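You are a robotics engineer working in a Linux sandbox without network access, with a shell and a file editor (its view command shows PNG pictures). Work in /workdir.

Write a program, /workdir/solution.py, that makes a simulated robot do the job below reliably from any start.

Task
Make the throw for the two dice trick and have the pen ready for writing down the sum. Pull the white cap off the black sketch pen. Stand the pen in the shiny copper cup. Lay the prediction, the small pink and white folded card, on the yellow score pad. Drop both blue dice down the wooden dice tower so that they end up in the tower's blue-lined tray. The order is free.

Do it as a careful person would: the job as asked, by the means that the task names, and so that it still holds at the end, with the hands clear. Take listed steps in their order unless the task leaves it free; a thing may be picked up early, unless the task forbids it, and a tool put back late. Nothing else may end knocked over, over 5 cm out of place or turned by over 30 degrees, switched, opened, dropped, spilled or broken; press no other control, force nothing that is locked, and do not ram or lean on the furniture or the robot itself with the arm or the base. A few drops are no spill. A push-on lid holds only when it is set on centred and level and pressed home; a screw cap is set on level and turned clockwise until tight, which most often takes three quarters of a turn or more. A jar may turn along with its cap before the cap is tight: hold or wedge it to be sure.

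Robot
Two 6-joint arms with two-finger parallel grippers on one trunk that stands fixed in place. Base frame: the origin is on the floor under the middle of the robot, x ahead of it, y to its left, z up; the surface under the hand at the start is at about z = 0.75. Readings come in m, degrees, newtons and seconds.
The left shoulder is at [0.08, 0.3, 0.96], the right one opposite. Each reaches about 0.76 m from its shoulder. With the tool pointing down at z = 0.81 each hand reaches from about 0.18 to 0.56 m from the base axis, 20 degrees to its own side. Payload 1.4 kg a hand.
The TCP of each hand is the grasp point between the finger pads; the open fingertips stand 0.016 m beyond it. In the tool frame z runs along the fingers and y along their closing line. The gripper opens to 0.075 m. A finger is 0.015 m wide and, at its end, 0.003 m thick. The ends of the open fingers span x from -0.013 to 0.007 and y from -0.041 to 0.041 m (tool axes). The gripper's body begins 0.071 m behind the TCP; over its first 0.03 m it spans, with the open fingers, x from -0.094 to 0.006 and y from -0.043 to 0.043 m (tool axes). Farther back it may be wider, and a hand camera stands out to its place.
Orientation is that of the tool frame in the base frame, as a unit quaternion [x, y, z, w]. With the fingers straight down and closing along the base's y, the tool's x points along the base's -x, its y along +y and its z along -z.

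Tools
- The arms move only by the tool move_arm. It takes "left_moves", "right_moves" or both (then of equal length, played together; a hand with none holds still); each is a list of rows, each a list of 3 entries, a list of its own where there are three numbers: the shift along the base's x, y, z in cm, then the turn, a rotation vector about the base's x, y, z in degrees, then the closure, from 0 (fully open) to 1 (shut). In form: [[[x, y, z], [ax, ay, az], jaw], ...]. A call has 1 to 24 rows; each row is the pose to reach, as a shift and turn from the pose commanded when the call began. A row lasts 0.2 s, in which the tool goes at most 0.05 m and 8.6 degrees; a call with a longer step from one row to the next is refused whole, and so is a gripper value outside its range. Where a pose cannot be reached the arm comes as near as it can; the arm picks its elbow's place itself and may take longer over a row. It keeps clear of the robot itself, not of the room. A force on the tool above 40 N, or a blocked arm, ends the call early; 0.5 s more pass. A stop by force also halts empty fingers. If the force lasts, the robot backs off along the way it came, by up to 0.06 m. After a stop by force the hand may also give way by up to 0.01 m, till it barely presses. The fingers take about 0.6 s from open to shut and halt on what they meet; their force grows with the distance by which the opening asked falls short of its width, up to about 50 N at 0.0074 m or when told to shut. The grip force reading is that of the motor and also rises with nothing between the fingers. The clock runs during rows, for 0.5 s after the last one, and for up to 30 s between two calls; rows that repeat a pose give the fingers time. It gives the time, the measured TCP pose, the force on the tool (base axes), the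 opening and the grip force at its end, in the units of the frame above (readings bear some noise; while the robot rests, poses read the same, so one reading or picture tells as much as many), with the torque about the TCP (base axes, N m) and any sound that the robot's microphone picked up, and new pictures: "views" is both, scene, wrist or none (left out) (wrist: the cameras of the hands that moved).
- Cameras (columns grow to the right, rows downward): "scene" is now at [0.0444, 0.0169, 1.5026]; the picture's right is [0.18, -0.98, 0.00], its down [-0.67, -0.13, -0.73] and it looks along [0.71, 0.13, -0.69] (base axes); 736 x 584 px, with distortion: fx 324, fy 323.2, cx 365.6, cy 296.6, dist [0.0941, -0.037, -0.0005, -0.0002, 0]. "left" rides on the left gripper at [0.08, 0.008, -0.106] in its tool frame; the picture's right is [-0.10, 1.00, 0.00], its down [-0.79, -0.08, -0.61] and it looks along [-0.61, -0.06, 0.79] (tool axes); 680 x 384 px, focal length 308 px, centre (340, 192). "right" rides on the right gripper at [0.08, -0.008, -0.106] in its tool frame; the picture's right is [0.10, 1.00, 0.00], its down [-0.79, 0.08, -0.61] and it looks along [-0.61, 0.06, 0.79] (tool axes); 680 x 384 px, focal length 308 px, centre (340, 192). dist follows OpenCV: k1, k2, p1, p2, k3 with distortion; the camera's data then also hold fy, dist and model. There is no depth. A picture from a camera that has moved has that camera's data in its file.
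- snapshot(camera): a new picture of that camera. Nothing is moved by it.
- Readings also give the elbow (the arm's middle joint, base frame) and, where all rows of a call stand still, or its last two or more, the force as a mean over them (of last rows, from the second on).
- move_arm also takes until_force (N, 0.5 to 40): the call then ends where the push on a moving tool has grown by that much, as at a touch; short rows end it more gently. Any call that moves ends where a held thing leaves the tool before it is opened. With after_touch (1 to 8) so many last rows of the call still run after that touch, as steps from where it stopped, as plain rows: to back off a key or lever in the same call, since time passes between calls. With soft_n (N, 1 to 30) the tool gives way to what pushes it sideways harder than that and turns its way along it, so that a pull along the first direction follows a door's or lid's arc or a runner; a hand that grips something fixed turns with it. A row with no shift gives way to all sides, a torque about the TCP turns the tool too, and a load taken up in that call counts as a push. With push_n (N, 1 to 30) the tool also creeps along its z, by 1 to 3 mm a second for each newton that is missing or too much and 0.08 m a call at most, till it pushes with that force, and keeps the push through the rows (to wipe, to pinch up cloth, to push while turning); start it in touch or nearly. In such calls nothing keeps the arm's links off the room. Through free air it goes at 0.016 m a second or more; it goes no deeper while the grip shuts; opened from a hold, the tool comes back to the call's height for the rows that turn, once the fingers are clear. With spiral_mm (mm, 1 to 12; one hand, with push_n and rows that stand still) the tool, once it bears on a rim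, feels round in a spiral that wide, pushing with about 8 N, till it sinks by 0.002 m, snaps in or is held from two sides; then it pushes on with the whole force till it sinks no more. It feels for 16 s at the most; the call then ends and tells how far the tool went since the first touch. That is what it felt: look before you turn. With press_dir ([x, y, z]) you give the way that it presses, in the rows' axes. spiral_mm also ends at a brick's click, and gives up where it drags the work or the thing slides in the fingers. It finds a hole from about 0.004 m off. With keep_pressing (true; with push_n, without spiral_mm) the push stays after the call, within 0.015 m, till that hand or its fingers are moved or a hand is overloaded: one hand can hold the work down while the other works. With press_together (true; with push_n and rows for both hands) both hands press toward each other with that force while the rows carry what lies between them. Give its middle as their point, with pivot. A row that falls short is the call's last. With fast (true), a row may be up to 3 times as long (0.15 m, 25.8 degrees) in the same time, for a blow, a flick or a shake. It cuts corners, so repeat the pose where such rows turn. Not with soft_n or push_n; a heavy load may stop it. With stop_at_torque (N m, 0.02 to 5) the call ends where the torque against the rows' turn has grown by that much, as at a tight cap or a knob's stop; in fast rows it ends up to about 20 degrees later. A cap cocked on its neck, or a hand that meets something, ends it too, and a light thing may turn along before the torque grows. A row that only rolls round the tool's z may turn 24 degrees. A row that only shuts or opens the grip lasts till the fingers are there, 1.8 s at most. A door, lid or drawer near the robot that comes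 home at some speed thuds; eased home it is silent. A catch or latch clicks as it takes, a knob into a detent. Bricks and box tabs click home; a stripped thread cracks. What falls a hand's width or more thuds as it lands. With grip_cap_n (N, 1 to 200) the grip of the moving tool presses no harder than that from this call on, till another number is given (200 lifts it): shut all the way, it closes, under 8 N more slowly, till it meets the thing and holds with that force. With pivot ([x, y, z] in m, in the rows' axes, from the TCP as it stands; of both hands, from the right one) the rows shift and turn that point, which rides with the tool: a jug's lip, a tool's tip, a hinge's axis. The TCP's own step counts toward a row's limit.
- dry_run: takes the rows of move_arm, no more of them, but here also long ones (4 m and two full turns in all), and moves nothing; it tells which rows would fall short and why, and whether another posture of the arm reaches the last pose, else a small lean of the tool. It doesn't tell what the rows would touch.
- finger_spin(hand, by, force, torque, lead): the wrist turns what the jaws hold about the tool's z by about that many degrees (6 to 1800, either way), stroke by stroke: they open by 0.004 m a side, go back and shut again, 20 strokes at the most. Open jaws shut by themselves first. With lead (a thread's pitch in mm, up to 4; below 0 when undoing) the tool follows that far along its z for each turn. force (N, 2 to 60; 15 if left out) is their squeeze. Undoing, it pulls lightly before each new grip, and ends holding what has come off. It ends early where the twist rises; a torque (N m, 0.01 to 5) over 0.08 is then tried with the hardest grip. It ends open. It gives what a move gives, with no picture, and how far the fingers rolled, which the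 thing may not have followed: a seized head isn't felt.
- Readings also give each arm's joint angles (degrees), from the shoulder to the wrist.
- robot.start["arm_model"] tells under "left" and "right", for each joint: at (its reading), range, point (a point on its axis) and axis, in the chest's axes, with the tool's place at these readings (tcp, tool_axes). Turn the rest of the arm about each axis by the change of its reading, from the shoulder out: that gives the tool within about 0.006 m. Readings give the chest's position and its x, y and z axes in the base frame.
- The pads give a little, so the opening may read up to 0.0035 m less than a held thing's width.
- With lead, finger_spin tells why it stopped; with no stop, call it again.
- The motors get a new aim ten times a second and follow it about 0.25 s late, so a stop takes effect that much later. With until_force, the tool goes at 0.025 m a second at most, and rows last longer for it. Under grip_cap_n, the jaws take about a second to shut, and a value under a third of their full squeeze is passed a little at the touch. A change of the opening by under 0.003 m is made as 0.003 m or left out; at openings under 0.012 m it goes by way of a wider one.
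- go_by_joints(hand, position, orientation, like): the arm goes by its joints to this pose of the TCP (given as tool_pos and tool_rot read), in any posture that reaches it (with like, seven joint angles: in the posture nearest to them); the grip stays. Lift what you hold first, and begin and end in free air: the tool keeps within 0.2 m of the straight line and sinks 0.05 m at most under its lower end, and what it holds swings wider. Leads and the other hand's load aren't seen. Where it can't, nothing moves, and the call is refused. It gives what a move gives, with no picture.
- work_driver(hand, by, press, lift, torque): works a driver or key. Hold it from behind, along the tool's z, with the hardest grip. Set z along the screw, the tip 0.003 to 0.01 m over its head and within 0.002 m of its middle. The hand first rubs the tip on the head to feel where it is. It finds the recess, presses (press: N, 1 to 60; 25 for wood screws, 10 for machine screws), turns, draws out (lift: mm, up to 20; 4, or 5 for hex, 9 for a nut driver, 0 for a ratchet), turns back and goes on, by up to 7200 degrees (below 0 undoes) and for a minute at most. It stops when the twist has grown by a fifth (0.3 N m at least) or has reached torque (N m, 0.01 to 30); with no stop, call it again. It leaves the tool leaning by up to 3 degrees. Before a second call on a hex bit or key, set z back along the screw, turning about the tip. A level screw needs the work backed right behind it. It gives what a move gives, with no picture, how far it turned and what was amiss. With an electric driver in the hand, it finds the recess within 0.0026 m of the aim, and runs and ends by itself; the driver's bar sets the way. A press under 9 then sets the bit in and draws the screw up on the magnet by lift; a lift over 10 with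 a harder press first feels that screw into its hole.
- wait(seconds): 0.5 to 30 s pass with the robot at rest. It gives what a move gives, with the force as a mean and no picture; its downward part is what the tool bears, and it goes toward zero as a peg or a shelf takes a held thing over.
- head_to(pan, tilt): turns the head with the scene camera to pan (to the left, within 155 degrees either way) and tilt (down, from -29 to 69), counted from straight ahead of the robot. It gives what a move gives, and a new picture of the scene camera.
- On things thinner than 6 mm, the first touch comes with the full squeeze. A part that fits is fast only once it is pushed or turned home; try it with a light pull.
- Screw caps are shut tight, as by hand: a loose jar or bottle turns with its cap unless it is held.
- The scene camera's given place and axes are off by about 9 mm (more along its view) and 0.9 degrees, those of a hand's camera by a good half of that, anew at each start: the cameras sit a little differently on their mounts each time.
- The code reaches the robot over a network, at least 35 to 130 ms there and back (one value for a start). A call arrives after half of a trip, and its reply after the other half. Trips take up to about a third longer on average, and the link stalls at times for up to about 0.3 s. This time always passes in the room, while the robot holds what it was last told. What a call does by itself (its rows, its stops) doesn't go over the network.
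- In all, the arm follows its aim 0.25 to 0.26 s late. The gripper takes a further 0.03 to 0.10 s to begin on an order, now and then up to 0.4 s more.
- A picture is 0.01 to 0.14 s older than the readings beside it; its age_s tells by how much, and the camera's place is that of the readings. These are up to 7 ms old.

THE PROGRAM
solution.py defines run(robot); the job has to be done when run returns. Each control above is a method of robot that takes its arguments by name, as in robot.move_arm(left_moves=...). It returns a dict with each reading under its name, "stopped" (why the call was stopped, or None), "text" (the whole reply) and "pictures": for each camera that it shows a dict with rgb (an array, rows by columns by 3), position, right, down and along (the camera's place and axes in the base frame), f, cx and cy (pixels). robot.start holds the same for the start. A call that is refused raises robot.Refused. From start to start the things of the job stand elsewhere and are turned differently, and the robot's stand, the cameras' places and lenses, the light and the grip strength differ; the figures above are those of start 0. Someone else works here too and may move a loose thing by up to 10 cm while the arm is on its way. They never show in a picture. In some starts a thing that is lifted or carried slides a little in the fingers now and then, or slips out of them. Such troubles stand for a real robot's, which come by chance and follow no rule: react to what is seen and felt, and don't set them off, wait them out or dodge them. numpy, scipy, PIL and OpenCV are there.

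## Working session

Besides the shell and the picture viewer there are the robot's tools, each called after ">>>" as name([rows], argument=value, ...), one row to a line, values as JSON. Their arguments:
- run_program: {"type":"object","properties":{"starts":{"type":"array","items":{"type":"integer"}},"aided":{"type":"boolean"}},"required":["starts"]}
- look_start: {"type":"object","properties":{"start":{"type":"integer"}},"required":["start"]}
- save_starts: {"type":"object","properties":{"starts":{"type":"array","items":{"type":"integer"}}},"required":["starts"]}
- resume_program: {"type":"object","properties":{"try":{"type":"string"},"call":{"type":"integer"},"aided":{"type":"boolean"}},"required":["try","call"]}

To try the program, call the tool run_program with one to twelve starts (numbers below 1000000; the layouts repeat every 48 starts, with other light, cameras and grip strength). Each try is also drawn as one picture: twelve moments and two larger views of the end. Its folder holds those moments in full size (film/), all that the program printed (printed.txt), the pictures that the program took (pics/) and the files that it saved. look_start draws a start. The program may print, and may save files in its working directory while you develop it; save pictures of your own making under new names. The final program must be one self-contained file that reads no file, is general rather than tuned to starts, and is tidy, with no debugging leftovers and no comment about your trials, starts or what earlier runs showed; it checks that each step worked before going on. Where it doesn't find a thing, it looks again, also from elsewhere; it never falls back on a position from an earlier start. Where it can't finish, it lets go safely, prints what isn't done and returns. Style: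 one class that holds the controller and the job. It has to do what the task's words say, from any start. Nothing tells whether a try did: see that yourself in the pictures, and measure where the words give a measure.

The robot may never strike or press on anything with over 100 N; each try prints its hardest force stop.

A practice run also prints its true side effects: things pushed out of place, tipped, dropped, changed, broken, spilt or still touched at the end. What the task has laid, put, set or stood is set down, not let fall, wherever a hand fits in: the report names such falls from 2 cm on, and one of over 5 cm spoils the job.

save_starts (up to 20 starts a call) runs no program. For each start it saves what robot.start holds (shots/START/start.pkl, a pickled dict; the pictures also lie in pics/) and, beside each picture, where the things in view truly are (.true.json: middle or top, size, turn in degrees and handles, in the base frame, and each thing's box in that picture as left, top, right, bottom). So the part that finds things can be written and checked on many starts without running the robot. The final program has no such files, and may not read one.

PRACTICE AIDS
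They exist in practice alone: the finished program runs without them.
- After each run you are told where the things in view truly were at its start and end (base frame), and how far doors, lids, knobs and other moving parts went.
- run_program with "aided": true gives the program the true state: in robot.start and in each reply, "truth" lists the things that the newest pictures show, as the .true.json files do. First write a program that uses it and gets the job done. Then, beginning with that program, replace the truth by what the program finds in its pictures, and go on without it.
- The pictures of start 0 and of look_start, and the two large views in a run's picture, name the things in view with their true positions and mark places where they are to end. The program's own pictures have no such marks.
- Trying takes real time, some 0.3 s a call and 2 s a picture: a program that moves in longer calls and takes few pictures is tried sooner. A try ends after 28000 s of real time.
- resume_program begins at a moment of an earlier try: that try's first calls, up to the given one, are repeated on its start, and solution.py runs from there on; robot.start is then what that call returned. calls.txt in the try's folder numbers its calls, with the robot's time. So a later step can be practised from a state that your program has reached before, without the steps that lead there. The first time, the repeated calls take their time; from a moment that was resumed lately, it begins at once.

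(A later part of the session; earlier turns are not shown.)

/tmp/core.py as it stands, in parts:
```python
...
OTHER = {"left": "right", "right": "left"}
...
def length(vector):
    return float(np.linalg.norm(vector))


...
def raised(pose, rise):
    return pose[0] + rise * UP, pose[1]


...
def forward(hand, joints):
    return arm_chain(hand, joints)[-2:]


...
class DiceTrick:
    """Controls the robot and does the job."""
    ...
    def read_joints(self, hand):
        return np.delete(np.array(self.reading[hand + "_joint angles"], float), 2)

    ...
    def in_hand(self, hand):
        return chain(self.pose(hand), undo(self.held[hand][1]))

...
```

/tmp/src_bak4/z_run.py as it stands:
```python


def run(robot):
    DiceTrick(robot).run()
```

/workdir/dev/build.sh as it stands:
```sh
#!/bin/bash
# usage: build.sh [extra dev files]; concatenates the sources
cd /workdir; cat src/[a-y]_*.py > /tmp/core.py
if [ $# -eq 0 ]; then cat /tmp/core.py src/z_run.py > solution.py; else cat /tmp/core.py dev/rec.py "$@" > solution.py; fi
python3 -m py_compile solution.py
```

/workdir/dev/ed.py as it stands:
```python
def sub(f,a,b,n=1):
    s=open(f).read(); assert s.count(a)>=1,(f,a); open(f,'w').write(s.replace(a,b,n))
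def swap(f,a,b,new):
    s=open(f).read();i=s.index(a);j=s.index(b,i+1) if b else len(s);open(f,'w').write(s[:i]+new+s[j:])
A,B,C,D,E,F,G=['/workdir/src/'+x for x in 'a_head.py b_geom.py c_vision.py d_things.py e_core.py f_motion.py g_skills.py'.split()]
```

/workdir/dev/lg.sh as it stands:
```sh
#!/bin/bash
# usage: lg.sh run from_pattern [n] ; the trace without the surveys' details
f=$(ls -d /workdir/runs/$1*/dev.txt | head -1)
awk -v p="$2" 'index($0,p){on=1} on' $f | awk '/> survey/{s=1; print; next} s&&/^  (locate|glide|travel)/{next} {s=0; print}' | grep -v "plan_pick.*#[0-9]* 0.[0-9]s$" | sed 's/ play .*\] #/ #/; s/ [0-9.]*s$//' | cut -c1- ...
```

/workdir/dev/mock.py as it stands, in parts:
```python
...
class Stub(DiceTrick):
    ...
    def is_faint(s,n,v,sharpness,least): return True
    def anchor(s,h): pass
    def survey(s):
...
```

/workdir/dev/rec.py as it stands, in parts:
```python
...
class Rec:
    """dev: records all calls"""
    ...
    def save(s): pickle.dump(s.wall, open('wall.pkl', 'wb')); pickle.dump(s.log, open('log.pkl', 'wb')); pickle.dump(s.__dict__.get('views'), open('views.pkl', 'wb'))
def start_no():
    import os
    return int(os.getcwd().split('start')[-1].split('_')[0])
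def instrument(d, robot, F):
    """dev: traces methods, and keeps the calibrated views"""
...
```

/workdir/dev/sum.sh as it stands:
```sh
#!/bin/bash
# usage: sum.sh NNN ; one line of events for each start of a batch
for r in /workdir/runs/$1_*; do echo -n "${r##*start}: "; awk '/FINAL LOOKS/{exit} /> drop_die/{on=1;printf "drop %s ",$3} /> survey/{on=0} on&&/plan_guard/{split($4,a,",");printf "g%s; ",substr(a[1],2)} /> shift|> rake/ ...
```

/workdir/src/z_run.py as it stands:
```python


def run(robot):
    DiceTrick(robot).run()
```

>>> run_program(starts=[9665,9672,29,30,31,32,33,34])

```text
start 9665: the program ran to its end; ended at 555 s after 225 calls; force stops 0; side effects: none; picture: runs/039_start9665/film.png
truly, at the start (base frame, m): black sketch pen middle [0.395, 0.094, 0.755], turned -85.0 degrees; folded card middle [0.458, 0.107, 0.75], turned -164.0 degrees; score pad middle [0.627, 0.242, 0.754], turned -31.0 degrees; blue die middle [0.436, -0.142, 0.759], turned -173.0 degrees; dice tower middle [0.543, -0.335, 0.865], turned -30.0 degrees; blue die middle [0.657, -0.074, 0.759], turned 131.0 degrees; conjuring cup middle [0.325, 0.256, 0.79], turned 53.0 degrees; pen cap middle [0.39, 0.151, 0.755], turned -85.0 degrees; folded card leaf middle [0.456, 0.114, 0.764], turned to 0.3 degrees (shut -50.0, open 120.0); paper drawer middle [0.479, -0.55, 0.643], slid to 0.0 (shut 0.0, open 0.3); dice drawer middle [0.479, 0.55, 0.643], slid to 0.0 (shut 0.0, open 0.3); white die middle [0.585, 0.645, 0.758], turned -40.0 degrees
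truly, at the end (base frame, m): black sketch pen middle [0.322, 0.256, 0.818], turned -118.0 degrees; copper cup top [0.325, 0.256, 0.754], turned 53.0 degrees; folded card middle [0.614, 0.225, 0.758], turned 130.0 degrees; score pad middle [0.627, 0.242, 0.754], turned -31.0 degrees; blue die middle [0.53, -0.413, 0.765], turned -123.0 degrees; dice tower middle [0.543, -0.335, 0.865], turned -29.0 degrees; blue die middle [0.489, -0.423, 0.765], turned 151.0 degrees; dice tray middle [0.395, 0.735, 0.769], turned -88.0 degrees; conjuring cup middle [0.325, 0.256, 0.79], turned 53.0 degrees; dice drawer middle [0.479, 0.55, 0.643], slid to 0.0 (shut 0.0, open 0.3); paper drawer middle [0.479, -0.55, 0.643], slid to 0.0 (shut 0.0, open 0.3)
truly, parts that move: folded card leaf turns from -50 (shut) to 120 (open) degrees: 0.3 at the start, 0.3 to 17.1 on the way, 1.4 at the end; paper drawer slides from 0 (shut) to 300 (open) mm: 0 at the start, 0 to 0 on the way, 0 at the end; dice drawer slides from 0 (shut) to 300 (open) mm: 0 at the start, 0 to 0 on the way, 0 at the end; card box tongue turns from 0 (shut) to 95 (open) degrees: -7 at the start, -7 to -7 on the way, -7 at the end; card box flap turns from 0 (shut) to 90 (open) degrees: 37 at the start, 37 to 37 on the way, 37 at the end; card box right tab turns from 90 (shut) to 95 (open) degrees: 80 at the start, 80 to 80 on the way, 80 at the end
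Done: both dice down the tower, into its tray
Done: the card on the pad
Done: the cap off the pen and the pen in the cup

start 9672: the program ran to its end; ended at 422 s after 176 calls; force stops 0; side effects: none; picture: runs/039_start9672/film.png
truly, at the start (base frame, m): black sketch pen middle [0.395, 0.144, 0.755], turned -85.0 degrees; copper cup top [0.517, 0.209, 0.754], turned 113.0 degrees; folded card middle [0.5, 0.383, 0.75], turned 9.0 degrees; score pad middle [0.662, 0.063, 0.754], turned 7.0 degrees; blue die middle [0.543, 0.051, 0.759], turned -75.0 degrees; dice tower middle [0.577, -0.282, 0.865], turned -42.0 degrees; blue die middle [0.567, -0.09, 0.759], turned 59.0 degrees; pen cap middle [0.39, 0.201, 0.755], turned -85.0 degrees; folded card leaf middle [0.501, 0.375, 0.764], turned to 0.3 degrees (shut -50.0, open 120.0); conjuring cup middle [0.517, 0.209, 0.79], turned 113.0 degrees; paper drawer middle [0.479, -0.5, 0.643], slid to 0.0 (shut 0.0, open 0.3); dice drawer middle [0.479, 0.6, 0.643], slid to 0.0 (shut 0.0, open 0.3)
truly, at the end (base frame, m): black sketch pen middle [0.518, 0.21, 0.818], turned 101.0 degrees; folded card middle [0.665, 0.07, 0.758], turned -15.0 degrees; score pad middle [0.662, 0.063, 0.754], turned 7.0 degrees; blue die middle [0.517, -0.315, 0.765], turned 68.0 degrees; dice tower middle [0.577, -0.282, 0.865], turned -42.0 degrees; blue die middle [0.487, -0.324, 0.765], turned 28.0 degrees; dice tray middle [0.395, 0.785, 0.769], turned -88.0 degrees; paper drawer middle [0.479, -0.5, 0.643], slid to 0.0 (shut 0.0, open 0.3); coin middle [0.51, -0.75, 0.751], turned -90.0 degrees; pen cap middle [0.32, 0.196, 0.755], turned 102.0 degrees
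truly, parts that move: folded card leaf turns from -50 (shut) to 120 (open) degrees: 0.3 at the start, 0.3 to 3.1 on the way, 0.9 at the end; paper drawer slides from 0 (shut) to 300 (open) mm: 0 at the start, 0 to 0 on the way, 0 at the end; dice drawer slides from 0 (shut) to 300 (open) mm: 0 at the start, 0 to 0 on the way, 0 at the end; card box tongue turns from 0 (shut) to 95 (open) degrees: -7 at the start, -7 to -7 on the way, -7 at the end; card box flap turns from 0 (shut) to 90 (open) degrees: 37 at the start, 37 to 37 on the way, 37 at the end; card box right tab turns from 90 (shut) to 95 (open) degrees: 80 at the start, 80 to 80 on the way, 80 at the end
Done: both dice down the tower, into its tray
Done: the card on the pad
Done: the cap off the pen and the pen in the cup

start 29: the program ran to its end; ended at 405 s after 171 calls; force stops 0; side effects: none; picture: runs/039_start29/film.png
truly, at the start (base frame, m): black sketch pen middle [0.445, 0.094, 0.755], turned -85.0 degrees; copper cup top [0.402, 0.299, 0.754], turned 113.0 degrees; folded card middle [0.546, 0.222, 0.75], turned 10.0 degrees; score pad middle [0.634, 0.082, 0.754], turned 73.0 degrees; blue die middle [0.523, -0.151, 0.759], turned -65.0 degrees; dice tower middle [0.691, -0.284, 0.865], turned -17.0 degrees; blue die middle [0.703, -0.082, 0.759], turned 173.0 degrees; conjuring cup middle [0.402, 0.299, 0.79], turned 113.0 degrees; pen cap middle [0.44, 0.151, 0.755], turned -85.0 degrees; folded card leaf middle [0.548, 0.215, 0.764], turned to 0.3 degrees (shut -50.0, open 120.0); paper drawer middle [0.529, -0.55, 0.643], slid to 0.0 (shut 0.0, open 0.3); dice drawer middle [0.529, 0.55, 0.643], slid to 0.0 (shut 0.0, open 0.3); white die middle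 [0.635, 0.645, 0.758], turned -40.0 degrees
truly, at the end (base frame, m): black sketch pen middle [0.401, 0.302, 0.818], turned -115.0 degrees; copper cup top [0.402, 0.299, 0.754], turned 113.0 degrees; folded card middle [0.65, 0.09, 0.758], turned -8.0 degrees; score pad middle [0.634, 0.082, 0.754], turned 72.0 degrees; blue die middle [0.653, -0.352, 0.765], turned -96.0 degrees; dice tower middle [0.691, -0.284, 0.865], turned -17.0 degrees; blue die middle [0.706, -0.333, 0.765], turned 95.0 degrees; dice tray middle [0.445, 0.735, 0.769], turned -88.0 degrees; conjuring cup middle [0.402, 0.299, 0.79], turned 113.0 degrees
truly, parts that move: folded card leaf turns from -50 (shut) to 120 (open) degrees: 0.3 at the start, 0.3 to 4.6 on the way, 0.5 at the end; paper drawer slides from 0 (shut) to 300 (open) mm: 0 at the start, 0 to 0 on the way, 0 at the end; dice drawer slides from 0 (shut) to 300 (open) mm: 0 at the start, 0 to 0 on the way, 0 at the end; card box tongue turns from 0 (shut) to 95 (open) degrees: -7 at the start, -7 to -7 on the way, -7 at the end; card box flap turns from 0 (shut) to 90 (open) degrees: 37 at the start, 37 to 37 on the way, 37 at the end
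Done: both dice down the tower, into its tray
Done: the card on the pad
Done: the cap off the pen and the pen in the cup

start 30: the program ran to its end; ended at 455 s after 187 calls; force stops 0; side effects: none; picture: runs/039_start30/film.png
truly, at the start (base frame, m): black sketch pen middle [0.395, 0.094, 0.755], turned -85.0 degrees; folded card middle [0.427, 0.328, 0.75], turned 128.0 degrees; score pad middle [0.651, 0.184, 0.754], turned -150.0 degrees; blue die middle [0.431, -0.02, 0.759], turned 73.0 degrees; dice tower middle [0.667, -0.298, 0.865], turned -150.0 degrees; blue die middle [0.608, -0.052, 0.759], turned -45.0 degrees; conjuring cup middle [0.339, 0.315, 0.79], turned 176.0 degrees; folded card leaf middle [0.433, 0.333, 0.764], turned to 0.3 degrees (shut -50.0, open 120.0); pen cap middle [0.39, 0.151, 0.755], turned -85.0 degrees; paper drawer middle [0.479, -0.55, 0.643], slid to 0.0 (shut 0.0, open 0.3); dice drawer middle [0.479, 0.55, 0.643], slid to 0.0 (shut 0.0, open 0.3); white die middle [0.585, 0.645, 0.758], turned -40.0 degrees
truly, at the end (base frame, m): black sketch pen middle [0.349, 0.337, 0.815], turned -120.0 degrees; copper cup top [0.339, 0.315, 0.754], turned 176.0 degrees; folded card middle [0.652, 0.178, 0.758], turned -166.0 degrees; score pad middle [0.651, 0.184, 0.754], turned -150.0 degrees; blue die middle [0.644, -0.186, 0.765], turned 122.0 degrees; dice tower middle [0.667, -0.298, 0.865], turned -151.0 degrees; blue die middle [0.608, -0.224, 0.765], turned -53.0 degrees; conjuring cup middle [0.339, 0.315, 0.79], turned 176.0 degrees; dice tray middle [0.395, 0.735, 0.769], turned -88.0 degrees; paper drawer middle [0.479, -0.55, 0.643], slid to 0.0 (shut 0.0, open 0.3)
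truly, parts that move: folded card leaf turns from -50 (shut) to 120 (open) degrees: 0.3 at the start, -1.5 to 2 on the way, 1.2 at the end; paper drawer slides from 0 (shut) to 300 (open) mm: 0 at the start, 0 to 0 on the way, 0 at the end; dice drawer slides from 0 (shut) to 300 (open) mm: 0 at the start, 0 to 0 on the way, 0 at the end; card box tongue turns from 0 (shut) to 95 (open) degrees: -7 at the start, -7 to -7 on the way, -7 at the end; card box flap turns from 0 (shut) to 90 (open) degrees: 37 at the start, 37 to 37 on the way, 37 at the end; dice cage turns from 0 (shut) to 180 (open) degrees: 0 at the start, 0 to 0 on the way, 0 at the end; number nine tile turns from 0 (shut) to 118 (open) degrees: -0 at the start, -0 to -0 on the way, -0 at the end; number eight tile turns from 0 (shut) to 118 (open) degrees: -0 at the start, -0 to -0 on the way, -0 at the end
Done: both dice down the tower, into its tray
Done: the card on the pad
Done: the cap off the pen and the pen in the cup

start 31: the program ran to its end; ended at 519 s after 211 calls; force stops 0; side effects: none; picture: runs/039_start31/film.png
truly, at the start (base frame, m): black sketch pen middle [0.395, 0.044, 0.755], turned -85.0 degrees; folded card middle [0.502, 0.285, 0.75], turned 42.0 degrees; score pad middle [0.595, 0.157, 0.754], turned -85.0 degrees; blue die middle [0.519, -0.141, 0.759], turned -136.0 degrees; dice tower middle [0.641, -0.325, 0.865], turned 69.0 degrees; blue die middle [0.662, -0.037, 0.759], turned -177.0 degrees; conjuring cup middle [0.416, 0.213, 0.79], turned 168.0 degrees; folded card leaf middle [0.507, 0.279, 0.764], turned to 0.3 degrees (shut -50.0, open 120.0); pen cap middle [0.39, 0.101, 0.755], turned -85.0 degrees; dice drawer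 middle [0.479, 0.5, 0.643], slid to 0.0 (shut 0.0, open 0.3); white die middle [0.585, 0.595, 0.758], turned -40.0 degrees; dice tray middle [0.395, 0.685, 0.769], turned -88.0 degrees; white die middle [0.615, 0.65, 0.758], turned -110.0 degrees
truly, at the end (base frame, m): black sketch pen middle [0.415, 0.214, 0.818], turned -121.0 degrees; copper cup top [0.416, 0.213, 0.754], turned 168.0 degrees; folded card middle [0.583, 0.151, 0.758], turned -128.0 degrees; score pad middle [0.595, 0.157, 0.754], turned -85.0 degrees; blue die middle [0.7, -0.375, 0.765], turned -123.0 degrees; dice tower middle [0.641, -0.325, 0.865], turned 69.0 degrees; dice tray middle [0.395, 0.685, 0.769], turned -88.0 degrees; white die middle [0.55, 0.65, 0.758], turned -78.0 degrees; dice drawer middle [0.479, 0.5, 0.643], slid to 0.0 (shut 0.0, open 0.3); conjuring cup middle [0.416, 0.213, 0.79], turned 168.0 degrees
truly, parts that move: folded card leaf turns from -50 (shut) to 120 (open) degrees: 0.3 at the start, -19.2 to 2.2 on the way, 1.2 at the end; dice drawer slides from 0 (shut) to 300 (open) mm: 0 at the start, 0 to 0 on the way, 0 at the end; card box tongue turns from 0 (shut) to 95 (open) degrees: -7 at the start, -7 to -7 on the way, -7 at the end; paper drawer slides from 0 (shut) to 300 (open) mm: 0 at the start, 0 to 0 on the way, 0 at the end; card box flap turns from 0 (shut) to 90 (open) degrees: 37 at the start, 37 to 37 on the way, 37 at the end; number nine tile turns from 0 (shut) to 118 (open) degrees: -0 at the start, -0 to -0 on the way, -0 at the end; dice cage turns from 0 (shut) to 180 (open) degrees: 0 at the start, 0 to 0 on the way, 0 at the end; number eight tile turns from 0 (shut) to 118 (open) degrees: -0 at the start, -0 to -0 on the way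, -0 at the end
Done: both dice down the tower, into its tray
Done: the card on the pad
Done: the cap off the pen and the pen in the cup

start 32: the program ran to its end; ended at 426 s after 169 calls; force stops 0; side effects: none; picture: runs/039_start32/film.png
truly, at the start (base frame, m): black sketch pen middle [0.445, 0.044, 0.755], turned -85.0 degrees; folded card middle [0.532, 0.221, 0.75], turned -132.0 degrees; score pad middle [0.733, 0.046, 0.754], turned 157.0 degrees; blue die middle [0.559, -0.046, 0.759], turned 8.0 degrees; dice tower middle [0.691, -0.302, 0.865], turned -10.0 degrees; blue die middle [0.602, -0.085, 0.759], turned -108.0 degrees; conjuring cup middle [0.373, 0.177, 0.79], turned 76.0 degrees; folded card leaf middle [0.527, 0.226, 0.764], turned to 0.3 degrees (shut -50.0, open 120.0); pen cap middle [0.44, 0.101, 0.755], turned -85.0 degrees; dice drawer middle [0.529, 0.5, 0.643], slid to 0.0 (shut 0.0, open 0.3); white die middle [0.635, 0.595, 0.758], turned -40.0 degrees; paper drawer middle [0.529, -0.6, 0.643], slid to 0.0 (shut 0.0, open 0.3); dice tray middle [0.445, 0.685, 0.769], turned -88.0 degrees; white die middle [0.6, 0.65, 0.758], turned -78.0 degrees
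truly, at the end (base frame, m): black sketch pen middle [0.396, 0.185, 0.815], turned -137.0 degrees; copper cup top [0.373, 0.177, 0.754], turned 76.0 degrees; folded card middle [0.723, 0.046, 0.758], turned -179.0 degrees; score pad middle [0.733, 0.046, 0.754], turned 157.0 degrees; blue die middle [0.684, -0.407, 0.765], turned -115.0 degrees; dice tower middle [0.691, -0.302, 0.865], turned -10.0 degrees; blue die middle [0.677, -0.287, 0.765], turned 81.0 degrees; dice tray middle [0.445, 0.685, 0.769], turned -88.0 degrees
truly, parts that move: folded card leaf turns from -50 (shut) to 120 (open) degrees: 0.3 at the start, 0.3 to 3.9 on the way, 0.5 at the end; dice drawer slides from 0 (shut) to 300 (open) mm: 0 at the start, 0 to 0 on the way, 0 at the end; paper drawer slides from 0 (shut) to 300 (open) mm: 0 at the start, 0 to 0 on the way, 0 at the end; number nine tile turns from 0 (shut) to 118 (open) degrees: -0 at the start, -0 to -0 on the way, -0 at the end; number eight tile turns from 0 (shut) to 118 (open) degrees: -0 at the start, -0 to -0 on the way, -0 at the end; card box right tab turns from 90 (shut) to 95 (open) degrees: 80 at the start, 80 to 80 on the way, 80 at the end; card box tongue turns from 0 (shut) to 95 (open) degrees: -7 at the start, -7 to -7 on the way, -7 at the end; card box flap turns from 0 (shut) to 90 (open) degrees: 37 at the start, 37 to 37 on the way, 37 at the end
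Done: both dice down the tower, into its tray
Done: the card on the pad
Done: the cap off the pen and the pen in the cup

start 33: the program ran to its end; ended at 640 s after 257 calls; force stops 0; side effects: die on the floor; picture: runs/039_start33/film.png
truly, at the start (base frame, m): black sketch pen middle [0.395, 0.094, 0.755], turned -85.0 degrees; copper cup top [0.433, 0.342, 0.754], turned -25.0 degrees; folded card middle [0.484, 0.195, 0.75], turned 89.0 degrees; score pad middle [0.699, 0.12, 0.754], turned 175.0 degrees; blue die middle [0.406, -0.017, 0.759], turned -82.0 degrees; dice tower middle [0.603, -0.317, 0.865], turned -56.0 degrees; blue die middle [0.699, -0.086, 0.759], turned -148.0 degrees; conjuring cup middle [0.433, 0.342, 0.79], turned -25.0 degrees; folded card leaf middle [0.491, 0.195, 0.764], turned to 0.3 degrees (shut -50.0, open 120.0); pen cap middle [0.39, 0.151, 0.755], turned -85.0 degrees; dice drawer middle [0.479, 0.55, 0.643], slid to 0.0 (shut 0.0, open 0.3); paper drawer middle [0.479, -0.55, 0.643], slid to 0.0 (shut 0.0, open 0.3); white die middle [0.585, 0.645, 0.758], turned -40.0 degrees; dice tray middle [0.395, 0.735, 0.769], turned -88.0 degrees
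truly, at the end (base frame, m): black sketch pen middle [0.43, 0.339, 0.818], turned -102.0 degrees; copper cup top [0.433, 0.342, 0.754], turned -25.0 degrees; folded card middle [0.701, 0.123, 0.758], turned 158.0 degrees; score pad middle [0.699, 0.12, 0.754], turned 175.0 degrees; blue die middle [0.526, -0.357, 0.765], turned 43.0 degrees; dice tower middle [0.603, -0.317, 0.865], turned -56.0 degrees; dice tray middle [0.395, 0.735, 0.769], turned -88.0 degrees; conjuring cup middle [0.433, 0.342, 0.79], turned -25.0 degrees; dice drawer middle [0.479, 0.55, 0.643], slid to 0.0 (shut 0.0, open 0.3)
truly, parts that move: folded card leaf turns from -50 (shut) to 120 (open) degrees: 0.3 at the start, 0 to 0.8 on the way, 0.8 at the end; dice drawer slides from 0 (shut) to 300 (open) mm: 0 at the start, 0 to 0 on the way, 0 at the end; paper drawer slides from 0 (shut) to 300 (open) mm: 0 at the start, 0 to 0 on the way, 0 at the end; card box tongue turns from 0 (shut) to 95 (open) degrees: -7 at the start, -7 to -7 on the way, -7 at the end; card box flap turns from 0 (shut) to 90 (open) degrees: 37 at the start, 37 to 37 on the way, 37 at the end; card box right tab turns from 90 (shut) to 95 (open) degrees: 80 at the start, 80 to 80 on the way, 80 at the end; number nine tile turns from 0 (shut) to 118 (open) degrees: -0 at the start, -0 to -0 on the way, -0 at the end; number eight tile turns from 0 (shut) to 118 (open) degrees: -0 at the start, -0 to -0 on the way, -0 at the end
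Setback: the first die is nowhere to be seen
Setback: the first die is nowhere to be seen
NOT done: both dice down the tower, into its tray
Done: the card on the pad
Done: the cap off the pen and the pen in the cup

start 34: the program ran to its end; ended at 462 s after 185 calls; force stops 0; side effects: none; picture: runs/039_start34/film.png
truly, at the start (base frame, m): black sketch pen middle [0.395, 0.144, 0.755], turned -85.0 degrees; copper cup top [0.403, 0.304, 0.754], turned 165.0 degrees; folded card middle [0.493, 0.366, 0.75], turned -32.0 degrees; score pad middle [0.56, 0.149, 0.754], turned 88.0 degrees; blue die middle [0.485, 0.047, 0.759], turned 7.0 degrees; dice tower middle [0.536, -0.179, 0.865], turned -11.0 degrees; blue die middle [0.674, 0.083, 0.759], turned 49.0 degrees; conjuring cup middle [0.403, 0.304, 0.79], turned 165.0 degrees; folded card leaf middle [0.489, 0.36, 0.764], turned to 0.3 degrees (shut -50.0, open 120.0); pen cap middle [0.39, 0.201, 0.755], turned -85.0 degrees; paper drawer middle [0.479, -0.5, 0.643], slid to 0.0 (shut 0.0, open 0.3)
truly, at the end (base frame, m): black sketch pen middle [0.391, 0.281, 0.816], turned -98.0 degrees; copper cup top [0.403, 0.304, 0.754], turned 165.0 degrees; folded card middle [0.583, 0.159, 0.758], turned -19.0 degrees; score pad middle [0.56, 0.149, 0.754], turned 88.0 degrees; blue die middle [0.494, -0.213, 0.765], turned 85.0 degrees; dice tower middle [0.536, -0.179, 0.865], turned -11.0 degrees; blue die middle [0.502, -0.263, 0.765], turned -120.0 degrees; conjuring cup middle [0.403, 0.304, 0.79], turned 165.0 degrees; dice tray middle [0.395, 0.785, 0.769], turned -88.0 degrees; dice drawer middle [0.479, 0.6, 0.643], slid to 0.0 (shut 0.0, open 0.3); paper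 drawer middle [0.479, -0.5, 0.643], slid to 0.0 (shut 0.0, open 0.3); coin middle [0.51, -0.75, 0.751], turned -90.0 degrees
truly, parts that move: folded card leaf turns from -50 (shut) to 120 (open) degrees: 0.3 at the start, -2.5 to 1.2 on the way, 1 at the end; paper drawer slides from 0 (shut) to 300 (open) mm: 0 at the start, 0 to 0 on the way, 0 at the end; dice drawer slides from 0 (shut) to 300 (open) mm: 0 at the start, 0 to 0 on the way, 0 at the end; card box tongue turns from 0 (shut) to 95 (open) degrees: -7 at the start, -7 to -7 on the way, -7 at the end; card box right tab turns from 90 (shut) to 95 (open) degrees: 80 at the start, 80 to 80 on the way, 80 at the end; card box flap turns from 0 (shut) to 90 (open) degrees: 37 at the start, 37 to 37 on the way, 37 at the end
Done: both dice down the tower, into its tray
Done: the card on the pad
Done: the cap off the pen and the pen in the cup
```

```bash
cd /workdir; dev/sum.sh 039
```

```text
29: drop right ginf; drop right ginf; | counts 222 | stand 1
30: drop right g8.373; drop right g8.327; | counts 222 | stand 0.9415
31: drop left g3.436; drop left g3.436; | counts 020202 | stand 1
32: drop right ginf; drop right ginf; | counts 222 | stand 1
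33: drop right ginf; drop right ginf; drop right ginf; TROUBLE the first die is nowhere to be seen #120; TROUBLE the first die is nowhere to be seen #145; | counts 1111111111 | stand 1
34: drop left g2.43; drop left g2.43; | counts 222 | stand 0.3221 0.7132
9665: drop left g2.43; shift first; drop left g2.43; | counts 222 | stand 1
9672: drop left g2.43; drop right ginf; | counts 222 | stand 0.8204
```

```bash
cd /workdir; dev/lg.sh 039_start33 "> drop_die" 400 | grep -E "> drop_die|locate .* die|count_dice|> need|TROUBLE" | head -14 | cut -c1-110; ls runs/*/drops.txt | sed 's/_start.*//' | uniq -c; python3 - <<'EOF'
import json,glob,numpy as np
for f in sorted(glob.glob('/workdir/runs/*/drops.txt')):
    out=[]
    for l in open(f):
        if l[0]!='{': continue
        r=json.loads(l);e=r.get('end')
        if e and (abs(e[0])>50 or e[1]<-130 or e[2]<5): out.append([int(x) for x in e])
    if out: print(f.split('/')[-2],out)
EOF
```

```text
  > drop_die right #30
  > need tower #44
   locate first die [view45,view46]  -> True [705, -70, 750]h74 q=0.70 #46
   locate first die [view49,view50] -> True [712, -70, 750]h76 q=0.83 #50
   locate first die [view55,view56] -> True [718, -72, 750]h114 q=0.78 #56
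  > drop_die right #60
  > need tower #73
   locate first die [view74,view75]  -> True [412, -341, 750]h10 q=0.84 #75
   locate first die [view78,view79] -> True [413, -342, 750]h10 q=0.84 #79
   locate first die [view82,view83] -> True [413, -342, 750]h9 q=0.84 #83
  > drop_die right #87
 count_dice view100 -> 1  #100
 count_dice view102 -> 1  #102
  > need tower #103
      2 runs/022
      6 runs/023
      4 runs/024
      4 runs/025
      2 runs/035
      6 runs/036
023_start0 [[269, -820, -741]]
023_start101 [[27, -255, 9]]
023_start53 [[-18, -220, 9]]
023_start57 [[-85, -349, 9], [59, -318, 9], [1066, -1428, -741]]
024_start10 [[333, -1032, -741]]
024_start12 [[102, -1035, -741]]
025_start149 [[131, -123, 9], [103, -277, 9], [152, -142, 9], [-151, -208, 9]]
025_start60 [[-367, -586, -741]]
036_start112 [[106, -40, 9]]
036_start115 [[-134, 8, 9]]
036_start153 [[98, -36, 9]]
036_start99 [[182, -170, 9]]
```

```bash
cd /workdir; sed -n '/- the dice$/,/def plan_rake/p;/def drop_die/,/def dice_are_thrown/p' src/g_skills.py
```

```text
    # ------------------------------------------------------------------------ the dice

    def plan_drop(self, hand):
        """The die is let go close over the top baffle's end or, at the limit of reach, a little nearer the arm."""
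        tower, options = self.places["tower"], []
        middle = placed(tower, np.array([0.0, SHAFT_MIDDLE, BAFFLE_END[2]]))
        bearing = bearing_from(hand, middle)
        spots = ((0, placed(tower, BAFFLE_END)), (4, middle - 0.015 * rot_z(bearing)[:, 0]))
        for (cost, spot), fall, swing, tilt in product(spots, FALLS, range(-40, 41, 10), range(20, 91, 5)):
            axes = tool_axes(bearing + swing, tilt)
            cost += 250 * (fall - FALLS[0]) + abs(swing) / 40 + abs(tilt - 40) / 40
            options.append((cost, (spot + fall * UP - axes @ PINCH, axes)))
        return self.easiest(hand, options, self.clearance_test(hand, DROP_OPENING, NO_LOAD, spare=0.003))

    def plan_guard(self, hand, partner=False):
        """Where a hand, on its side, best covers the tray's far end, so that a lively die doesn't jump out."""
        if self.setbacks >= MOST_SETBACKS // 2:
            return np.inf, None
        options = []
        for shift in product(np.linspace(-0.045, 0.045, 7), np.linspace(-0.075, 0.03, 8), (-0.009, 0.0, 0.005)):
            point = placed(self.places["tower"], OVER_TRAY + shift)
            for swing, roll in product(range(-45, 46, 15), (90, -90)):
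                axes = tool_axes(bearing_from(hand, point) + swing, 75, roll)
                cost = 100 * np.hypot(1.5 * shift[0], shift[1]) + 150 * shift[2] + abs(swing) / 60
                options.append((cost, (point - axes @ PALM, axes)))
        clearance = self.clearance_test(hand, DROP_OPENING, NO_LOAD, partner=partner, spare=-0.001)
        return self.easiest(hand, options, clearance, 0.04)

    def plan_rake(self, hand, name, stroke):
    def drop_die(self, hand):
        """Lets the held die fall down the tower, while the other hand guards the tray if it reaches there."""
        pose, other = self.bring_to(hand, "tower", lambda: self.plan_drop(hand)), OTHER[hand]
        name = self.check_hold(hand)
        self.delivered["tower"] += 1
        guard = self.plan_guard(other, partner=True)[1]
        if guard is not None:
            self.grip(other, DROP_OPENING)
            self.travel(other, raised(guard, 0.03))
            self.glide(other, guard, settle=True)
        self.release(hand, pose, opening=DROP_OPENING)
        del self.places[name]
        if guard is not None:
            self.glide(other, raised(guard, 0.04))

    def throw_die(self):
        self.need("tower")
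        if not any(name in self.places for name in DICE):
            self.need(DICE[0])
        name = min((name for name in DICE if name in self.places), key=lambda name: self.places[name][0][0])
        self.inspect(name)
        costs = {hand: self.plan_drop(hand)[0] + 2 * min(self.plan_guard(OTHER[hand])[0], UNGUARDED) for hand in HANDS}
        for hands in ([hand for hand in HANDS if costs[hand] < min(costs.values()) + 6], HANDS):

            def plan(place):
                return self.plan_pick(name, place, DIE_GRASPS, lambda hand, _: (costs[hand], None), hands)

            if (found := plan(self.places[name])) is not None:
                self.pick_up(name, DIE_GRASPS, *found)
                return self.drop_die(found[0])
            if self.shift(name, DIE_GRASPS, range(0, 360, 30), plan):
                return
        self.rake(name)

    def count_dice(self, view):
        """How many dice a view shows in the tray."""
        up_to_ramp = np.vstack([LINING, LINING + [0.0, 0.02, 0.0]])
        tray = paint(np.zeros_like(view["valid"]), view, [placed(self.places["tower"], up_to_ramp)], 1, 6)
        view = {**view, "valid": view["valid"] * tray * (colour(view, "blue") > 0.5)}
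        for count in range(len(DICE)):
            quality, place = max(find("throw", [view], self.work_area, 2), key=first, default=(0, None))
            if quality < KINDS["throw"].least:
                return count
            paint(view["valid"], view, body_of("throw", place), 0, 3)
        return len(DICE)

    def dice_are_thrown(self, view):
```

```bash
cd /workdir; dev/build.sh; (timeout 560 python3 dev/mock.py 100 130 msq > /tmp/m1.txt 2>&1 & timeout 560 python3 dev/mock.py 130 160 msq > /tmp/m2.txt 2>&1; wait); cut -c1-330 /tmp/m1.txt /tmp/m2.txt
```

```text
100 FAIL 632s  {'the right arm was stopped: left the tool': 1, 'the second die has been moved': 1, 'the right hand missed the second die': 6, 'the right hand missed the pen': 8} fall a die 0.15 moved a die [0.61 0.04] moved a die [0.69 0.01] moved a die [0.6  0.04]
101 FAIL 606s  {'the right arm was stopped: left the tool': 1, 'the right hand missed the first die': 6, 'the first die has been moved': 1, 'the right hand missed the pen': 8} fall b die 0.05 moved b die [ 0.63 -0.16] moved b die [ 0.7  -0.15] moved b die [ 0.62 -0.12]
112 ok 420s {'tower#2': 1} {'the right arm was stopped: left the tool': 1, 'the first die has been moved': 1, 'the first die is nowhere to be seen': 2, 'the pad has moved': 1} moved b die [ 0.64 -0.23] moved pad [0.47 0.12]
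113 FAIL 537s  {'the right arm was stopped: left the tool': 1, 'the second die has been moved': 2, 'the right hand missed the second die': 5, 'the right hand missed the pen': 8} fall a die 0.05 moved a die [ 0.55 -0.15] moved a die [ 0.64 -0.19] moved a die [ 0.68 -0.13]
114 FAIL 552s  {'the right arm was stopped: left the tool': 1, 'the first die is nowhere to be seen': 2, 'the card has been moved': 1, 'the right hand missed the pen': 8} moved card [0.44 0.28] moved pen [0.46 0.21]
132 ok 373s {'tower#2': 1} {'the first die has been moved': 2, "the cap hasn't come off in the hand": 1} moved b die [ 0.72 -0.19] moved b die [ 0.63 -0.21] fall cap 0.05 moved cap [0.36 0.04]
136 FAIL 969s  {'the right arm was stopped: left the tool': 1, 'the second die has been moved': 1, 'the right hand missed the first die': 2, 'the first die has been moved': 1} fall a die 0.16 moved a die [ 0.55 -0.01] moved a die [ 0.49 -0.08] moved b die [ 0.74 -0.08]
```

```bash
cd /workdir; python3 - <<'EOF'
exec(open('/workdir/dev/ed.py').read())
sub('dev/mock.py',"    def anchor(s,h): pass","    def anchor(s,h): s.aim[h]=s.read_joints(h);s.robot.cmd[h]=forward(h,s.aim[h])")
EOF
cat dev/exp13.py; (timeout 560 python3 dev/mock.py 100 130 msq > /tmp/m1.txt 2>&1 & timeout 560 python3 dev/mock.py 130 160 msq > /tmp/m2.txt 2>&1; wait); cut -c1-330 /tmp/m1.txt /tmp/m2.txt
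```

```text
CASES = {820: ('card', 'travel', 'card on'), 972: ('barrel', 'travel', 'pen'), 4803: ('pen', 13, 'pen'), 4805: ('pen', 5, 'pen'),
         4809: ('cap', 'cross', 'pen'), 4810: ('barrel', 'other', 'pen'), 4813: ('barrel', 18, 'pen'), 4816: ('barrel', 'travel', 'pen')}
def run(robot):
    robot = Rec(robot); LOGF = open('dev.txt', 'w')
    thing, phase, part = CASES[start_no()]
    d = DiceTrick(robot); instrument(d, robot, LOGF)
    d.parts = {k: v for k, v in d.parts.items() if part in k}
    send = d.send; state = {'done': False}; rng = np.random.default_rng(start_no())
    def drop(hand):
        print('slip', thing, phase, d.in_hand(hand)[0].round(3))
        d.closure[hand] = 0.6; send(hand, [d.aim[hand]] * 2); d.closure[hand] = 1.0; send(hand, [d.aim[hand]] * 2)
        return 'injected slip'
    def slipping(hand, aims, **o):
        far = length(forward(hand, aims[-1])[0] - forward(hand, d.aim[hand])[0]); stack = [f.name for f in traceback.extract_stack()]
        mine = hand in d.held and d.held[hand][0].endswith(thing) and d.closure[hand] == 1
        if not state['done']:
            if mine and (phase == 'travel' and far > .11 or phase == 'cross' and 'cross' in stack):
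                state['done'] = True; send(hand, aims[:max(2, int(len(aims) * rng.uniform(0.25, 0.7)))]); return drop(hand)
            if phase == 'other' and 'set_down' in stack:
                state['done'] = True; drop('right')
            if mine and thing == 'pen' and phase in (5, 13):
                state['done'] = True; n, g = d.held[hand]; pv = np.array([.024, 0, .004])
                d.held[hand] = n, chain((pv - rot_y(phase) @ pv, rot_y(phase)), g)
        return send(hand, aims, **o)
    d.send = slipping
    if phase == 18:
        ps = d.plan_standing; pv = np.array([.092, 0, .005])
        d.plan_standing = lambda g: ps(chain((pv - rot_y(-phase) @ pv, rot_y(-phase)), g))
    try:
        d.run()
    except Exception:
        LOGF.write(traceback.format_exc()); print(traceback.format_exc()[-300:])
    finally:
        robot.save(); LOGF.close()
112 ok 403s {'tower#2': 1} {'the right arm was stopped: left the tool': 1, 'the first die has been moved': 1, 'the first die is nowhere to be seen': 2, 'the pad has moved': 1} moved b die [ 0.64 -0.23] moved pad [0.47 0.12]
132 ok 368s {'tower#2': 1} {'the first die has been moved': 2, "the cap hasn't come off in the hand": 1} moved b die [ 0.72 -0.19] moved b die [ 0.63 -0.21] fall cap 0.05 moved cap [0.36 0.04]
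```

```bash
cd /workdir; cat > dev/exp16.py <<'EOF'
CASES = {9698: 'guard', 9699: 'low', 9700: 'travel', 9701: 'force'}
def run(robot):
    robot = Rec(robot); LOGF = open('dev.txt', 'w')
    phase = CASES[start_no()]
    d = DiceTrick(robot); instrument(d, robot, LOGF)
    d.parts = {k: v for k, v in d.parts.items() if 'dice' in k}
    send = d.send; state = {'done': False}
    def drop(hand):
        print('slip', phase, d.in_hand(hand)[0].round(3))
        d.closure[hand] = 0.6; send(hand, [d.aim[hand]] * 2); d.closure[hand] = 1.0; send(hand, [d.aim[hand]] * 2)
    def slipping(hand, aims, **o):
        far = length(forward(hand, aims[-1])[0] - forward(hand, d.aim[hand])[0]); stack = [f.name for f in traceback.extract_stack()]
        if not state['done']:
            if phase == 'guard' and OTHER[hand] in d.held and 'cross' in stack and 'bring_to' not in stack and 'drop_die' in stack:
                state['done'] = True; drop(OTHER[hand])
            if phase == 'travel' and hand in d.held and 'bring_to' in stack and far > .11:
                state['done'] = True; send(hand, aims[:max(2, len(aims) // 3)]); drop(hand); return 'injected slip'
            if phase == 'force' and hand in d.held and 'bring_to' in stack and far > .11:
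                state['done'] = True; return send(hand, aims, until_force=0.5)
        return send(hand, aims, **o)
    d.send = slipping
    if phase == 'low':
        pg = d.plan_guard
        def low(hand, partner=False):
            c, p = pg(hand, partner)
            if partner and not state['done']: state['done'] = True; return c, raised(p, -.022)
            return c, p
        d.plan_guard = low
    try:
        d.run()
    except Exception:
        LOGF.write(traceback.format_exc()); print(traceback.format_exc()[-300:])
    finally:
        robot.save(); LOGF.close(); robot.head_to(pan=0, tilt=55)
EOF
dev/build.sh dev/exp16.py
```

```text
(no output)
```

>>> run_program(starts=[9698,9699,9700,9701])

```text
start 9698: the program ran to its end; ended at 256 s after 101 calls; force stops 0; side effects: none; picture: runs/040_start9698/film.png
truly, at the start (base frame, m): black sketch pen middle [0.395, 0.044, 0.755], turned -85.0 degrees; copper cup top [0.347, 0.203, 0.754], turned 158.0 degrees; folded card middle [0.425, 0.267, 0.75], turned -114.0 degrees; score pad middle [0.587, 0.186, 0.754], turned 137.0 degrees; blue die middle [0.475, -0.095, 0.759], turned 178.0 degrees; dice tower middle [0.617, -0.331, 0.865], turned 26.0 degrees; blue die middle [0.597, -0.015, 0.759], turned 23.0 degrees; folded card leaf middle [0.419, 0.27, 0.764], turned to 0.3 degrees (shut -50.0, open 120.0); conjuring cup middle [0.347, 0.203, 0.79], turned 158.0 degrees; pen cap middle [0.39, 0.101, 0.755], turned -85.0 degrees; dice drawer middle [0.479, 0.5, 0.643], slid to 0.0 (shut 0.0, open 0.3); white die middle [0.585, 0.595, 0.758], turned -40.0 degrees; paper drawer middle [0.479, -0.6, 0.643], slid to 0.0 (shut 0.0, open 0.3); dice tray middle [0.395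, 0.685, 0.769], turned -88.0 degrees; white die middle [0.615, 0.65, 0.758], turned -110.0 degrees
truly, at the end (base frame, m): black sketch pen middle [0.395, 0.044, 0.755], turned -85.0 degrees; folded card middle [0.425, 0.267, 0.75], turned -114.0 degrees; score pad middle [0.587, 0.186, 0.754], turned 137.0 degrees; dice tower middle [0.617, -0.331, 0.865], turned 26.0 degrees; blue die middle [0.609, -0.377, 0.765], turned 145.0 degrees; dice tray middle [0.395, 0.685, 0.769], turned -88.0 degrees; folded card leaf middle [0.419, 0.27, 0.764], turned to 0.3 degrees (shut -50.0, open 120.0); conjuring cup middle [0.347, 0.203, 0.79], turned 158.0 degrees; white die middle [0.55, 0.65, 0.758], turned -78.0 degrees; dice drawer middle [0.479, 0.5, 0.643], slid to 0.0 (shut 0.0, open 0.3)
truly, parts that move: folded card leaf turns from -50 (shut) to 120 (open) degrees: 0.3 at the start, 0.3 to 0.3 on the way, 0.3 at the end; dice drawer slides from 0 (shut) to 300 (open) mm: 0 at the start, 0 to 0 on the way, 0 at the end; paper drawer slides from 0 (shut) to 300 (open) mm: 0 at the start, 0 to 0 on the way, 0 at the end; card box tongue turns from 0 (shut) to 95 (open) degrees: -7 at the start, -7 to -7 on the way, -7 at the end; card box flap turns from 0 (shut) to 90 (open) degrees: 37 at the start, 37 to 37 on the way, 37 at the end; dice cage turns from 0 (shut) to 180 (open) degrees: 0 at the start, 0 to 0 on the way, 0 at the end; number nine tile turns from 0 (shut) to 118 (open) degrees: -0 at the start, -0 to -0 on the way, -0 at the end; number eight tile turns from 0 (shut) to 118 (open) degrees: -0 at the start, -0 to -0 on the way, -0 at the end
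slip guard [ 0.572 -0.256  1.007]
Setback: the first die has slipped out of the left hand
Done: both dice down the tower, into its tray

start 9699: the program ran to its end; ended at 252 s after 96 calls; force stops 0; side effects: none; picture: runs/040_start9699/film.png
truly, at the start (base frame, m): black sketch pen middle [0.395, 0.094, 0.755], turned -85.0 degrees; folded card middle [0.53, 0.216, 0.75], turned -170.0 degrees; score pad middle [0.664, 0.194, 0.754], turned 114.0 degrees; blue die middle [0.427, -0.042, 0.759], turned -93.0 degrees; dice tower middle [0.546, -0.247, 0.865], turned -133.0 degrees; blue die middle [0.56, 0.069, 0.759], turned -114.0 degrees; conjuring cup middle [0.444, 0.274, 0.79], turned -100.0 degrees; folded card leaf middle [0.529, 0.223, 0.764], turned to 0.3 degrees (shut -50.0, open 120.0); pen cap middle [0.39, 0.151, 0.755], turned -85.0 degrees; paper drawer middle [0.479, -0.55, 0.643], slid to 0.0 (shut 0.0, open 0.3); dice drawer middle [0.479, 0.55, 0.643], slid to 0.0 (shut 0.0, open 0.3); white die middle [0.585, 0.645, 0.758], turned -40.0 degrees
truly, at the end (base frame, m): black sketch pen middle [0.395, 0.094, 0.755], turned -85.0 degrees; folded card middle [0.53, 0.216, 0.75], turned -170.0 degrees; score pad middle [0.664, 0.194, 0.754], turned 114.0 degrees; blue die middle [0.482, -0.215, 0.765], turned 137.0 degrees; dice tower middle [0.546, -0.247, 0.865], turned -133.0 degrees; blue die middle [0.499, -0.174, 0.765], turned -23.0 degrees; dice tray middle [0.395, 0.735, 0.769], turned -88.0 degrees; conjuring cup middle [0.444, 0.274, 0.79], turned -100.0 degrees
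truly, parts that move: folded card leaf turns from -50 (shut) to 120 (open) degrees: 0.3 at the start, 0.3 to 0.3 on the way, 0.3 at the end; paper drawer slides from 0 (shut) to 300 (open) mm: 0 at the start, 0 to 0 on the way, 0 at the end; dice drawer slides from 0 (shut) to 300 (open) mm: 0 at the start, 0 to 0 on the way, 0 at the end; card box tongue turns from 0 (shut) to 95 (open) degrees: -7 at the start, -7 to -7 on the way, -7 at the end; card box flap turns from 0 (shut) to 90 (open) degrees: 37 at the start, 37 to 37 on the way, 37 at the end; number nine tile turns from 0 (shut) to 118 (open) degrees: -0 at the start, -0 to -0 on the way, -0 at the end
Done: both dice down the tower, into its tray

start 9700: the program ran to its end; ended at 295 s after 118 calls; force stops 0; side effects: none; picture: runs/040_start9700/film.png
truly, at the start (base frame, m): black sketch pen middle [0.345, 0.144, 0.755], turned -85.0 degrees; copper cup top [0.365, 0.37, 0.754], turned -45.0 degrees; folded card middle [0.444, 0.37, 0.75], turned 93.0 degrees; score pad middle [0.63, 0.17, 0.754], turned -108.0 degrees; blue die middle [0.494, -0.049, 0.759], turned -162.0 degrees; dice tower middle [0.566, -0.239, 0.865], turned -38.0 degrees; blue die middle [0.514, 0.031, 0.759], turned 93.0 degrees; conjuring cup middle [0.365, 0.37, 0.79], turned -45.0 degrees; folded card leaf middle [0.451, 0.371, 0.764], turned to 0.3 degrees (shut -50.0, open 120.0); pen cap middle [0.34, 0.201, 0.755], turned -85.0 degrees; paper drawer middle [0.429, -0.5, 0.643], slid to 0.0 (shut 0.0, open 0.3); card box tongue middle [0.794, -0.186, 0.769], turned to -7.0 degrees (shut 0.0, open 95.0); card box flap middle [0.793, -0.185, 0.758], turned to 37.0 degrees (shut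 0.0, open 90.0)
truly, at the end (base frame, m): black sketch pen middle [0.345, 0.144, 0.755], turned -85.0 degrees; folded card middle [0.444, 0.37, 0.75], turned 93.0 degrees; score pad middle [0.63, 0.17, 0.754], turned -108.0 degrees; blue die middle [0.526, -0.26, 0.765], turned -13.0 degrees; dice tower middle [0.566, -0.239, 0.865], turned -38.0 degrees; blue die middle [0.55, -0.283, 0.765], turned 6.0 degrees; conjuring cup middle [0.365, 0.37, 0.79], turned -45.0 degrees; dice tray middle [0.345, 0.785, 0.769], turned -88.0 degrees; folded card leaf middle [0.451, 0.371, 0.764], turned to 0.3 degrees (shut -50.0, open 120.0); coin middle [0.46, -0.75, 0.751], turned -90.0 degrees; dice drawer middle [0.429, 0.6, 0.643], slid to 0.0 (shut 0.0, open 0.3); paper drawer middle [0.429, -0.5, 0.643], slid to 0.0 (shut 0.0, open 0.3); coin middle [0.485, -0.722, 0.751], turned -10.0 degrees; coin middle [0.472, -0.782, 0.751], turned -50.0 degrees; white die middle [0.5, 0.75, 0.758], turned -78.0 degrees; pen cap middle [0.34, 0.201, 0.755], turned -85.0 degrees
truly, parts that move: folded card leaf turns from -50 (shut) to 120 (open) degrees: 0.3 at the start, 0.3 to 0.3 on the way, 0.3 at the end; paper drawer slides from 0 (shut) to 300 (open) mm: 0 at the start, 0 to 0 on the way, 0 at the end; card box tongue turns from 0 (shut) to 95 (open) degrees: -7 at the start, -7 to -7 on the way, -7 at the end; card box flap turns from 0 (shut) to 90 (open) degrees: 37 at the start, 37 to 37 on the way, 37 at the end; dice drawer slides from 0 (shut) to 300 (open) mm: 0 at the start, 0 to 0 on the way, 0 at the end; number nine tile turns from 0 (shut) to 118 (open) degrees: -0 at the start, -0 to -0 on the way, -0 at the end; number eight tile turns from 0 (shut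) to 118 (open) degrees: -0 at the start, -0 to -0 on the way, -0 at the end
slip travel [ 0.523 -0.096  0.97 ]
Setback: the left arm was stopped: injected slip
Done: both dice down the tower, into its tray

start 9701: the program ran to its end; ended at 314 s after 127 calls; force stops 0; side effects: none; picture: runs/040_start9701/film.png
truly, at the start (base frame, m): black sketch pen middle [0.395, 0.044, 0.755], turned -85.0 degrees; folded card middle [0.49, 0.09, 0.75], turned -155.0 degrees; score pad middle [0.635, 0.203, 0.754], turned 90.0 degrees; blue die middle [0.458, -0.056, 0.759], turned 126.0 degrees; dice tower middle [0.601, -0.247, 0.865], turned -107.0 degrees; blue die middle [0.653, -0.044, 0.759], turned -161.0 degrees; conjuring cup middle [0.389, 0.186, 0.79], turned 121.0 degrees; pen cap middle [0.39, 0.101, 0.755], turned -85.0 degrees; folded card leaf middle [0.487, 0.096, 0.764], turned to 0.3 degrees (shut -50.0, open 120.0); dice drawer middle [0.479, 0.5, 0.643], slid to 0.0 (shut 0.0, open 0.3); white die middle [0.585, 0.595, 0.758], turned -40.0 degrees; paper drawer middle [0.479, -0.6, 0.643], slid to 0.0 (shut 0.0, open 0.3); dice tray middle [0.395, 0.685, 0.769], turned -88.0 degrees; white die middle [0.615, 0.65, 0.758], turned -110.0 degrees
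truly, at the end (base frame, m): black sketch pen middle [0.395, 0.044, 0.755], turned -85.0 degrees; folded card middle [0.49, 0.09, 0.75], turned -155.0 degrees; score pad middle [0.635, 0.203, 0.754], turned 90.0 degrees; blue die middle [0.539, -0.207, 0.765], turned -45.0 degrees; dice tower middle [0.601, -0.247, 0.865], turned -107.0 degrees; blue die middle [0.495, -0.249, 0.765], turned -143.0 degrees; dice tray middle [0.395, 0.685, 0.769], turned -88.0 degrees; white die middle [0.55, 0.65, 0.758], turned -78.0 degrees; dice drawer middle [0.479, 0.5, 0.643], slid to 0.0 (shut 0.0, open 0.3); conjuring cup middle [0.389, 0.186, 0.79], turned 121.0 degrees
truly, parts that move: folded card leaf turns from -50 (shut) to 120 (open) degrees: 0.3 at the start, 0.3 to 0.3 on the way, 0.3 at the end; dice drawer slides from 0 (shut) to 300 (open) mm: 0 at the start, 0 to 0 on the way, 0 at the end; paper drawer slides from 0 (shut) to 300 (open) mm: 0 at the start, 0 to 0 on the way, 0 at the end; card box flap turns from 0 (shut) to 90 (open) degrees: 37 at the start, 37 to 37 on the way, 37 at the end; number nine tile turns from 0 (shut) to 118 (open) degrees: -0 at the start, -0 to -0 on the way, -0 at the end; card box tongue turns from 0 (shut) to 95 (open) degrees: -7 at the start, -7 to -7 on the way, -7 at the end
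Setback: the right arm was stopped: stopped in row 1 (right hand): the force on the tool changed by as much as was asked; the commanded pose now lies on the row's line, as far along as the tool got
Setback: the first die has been moved
Done: both dice down the tower, into its tray
```

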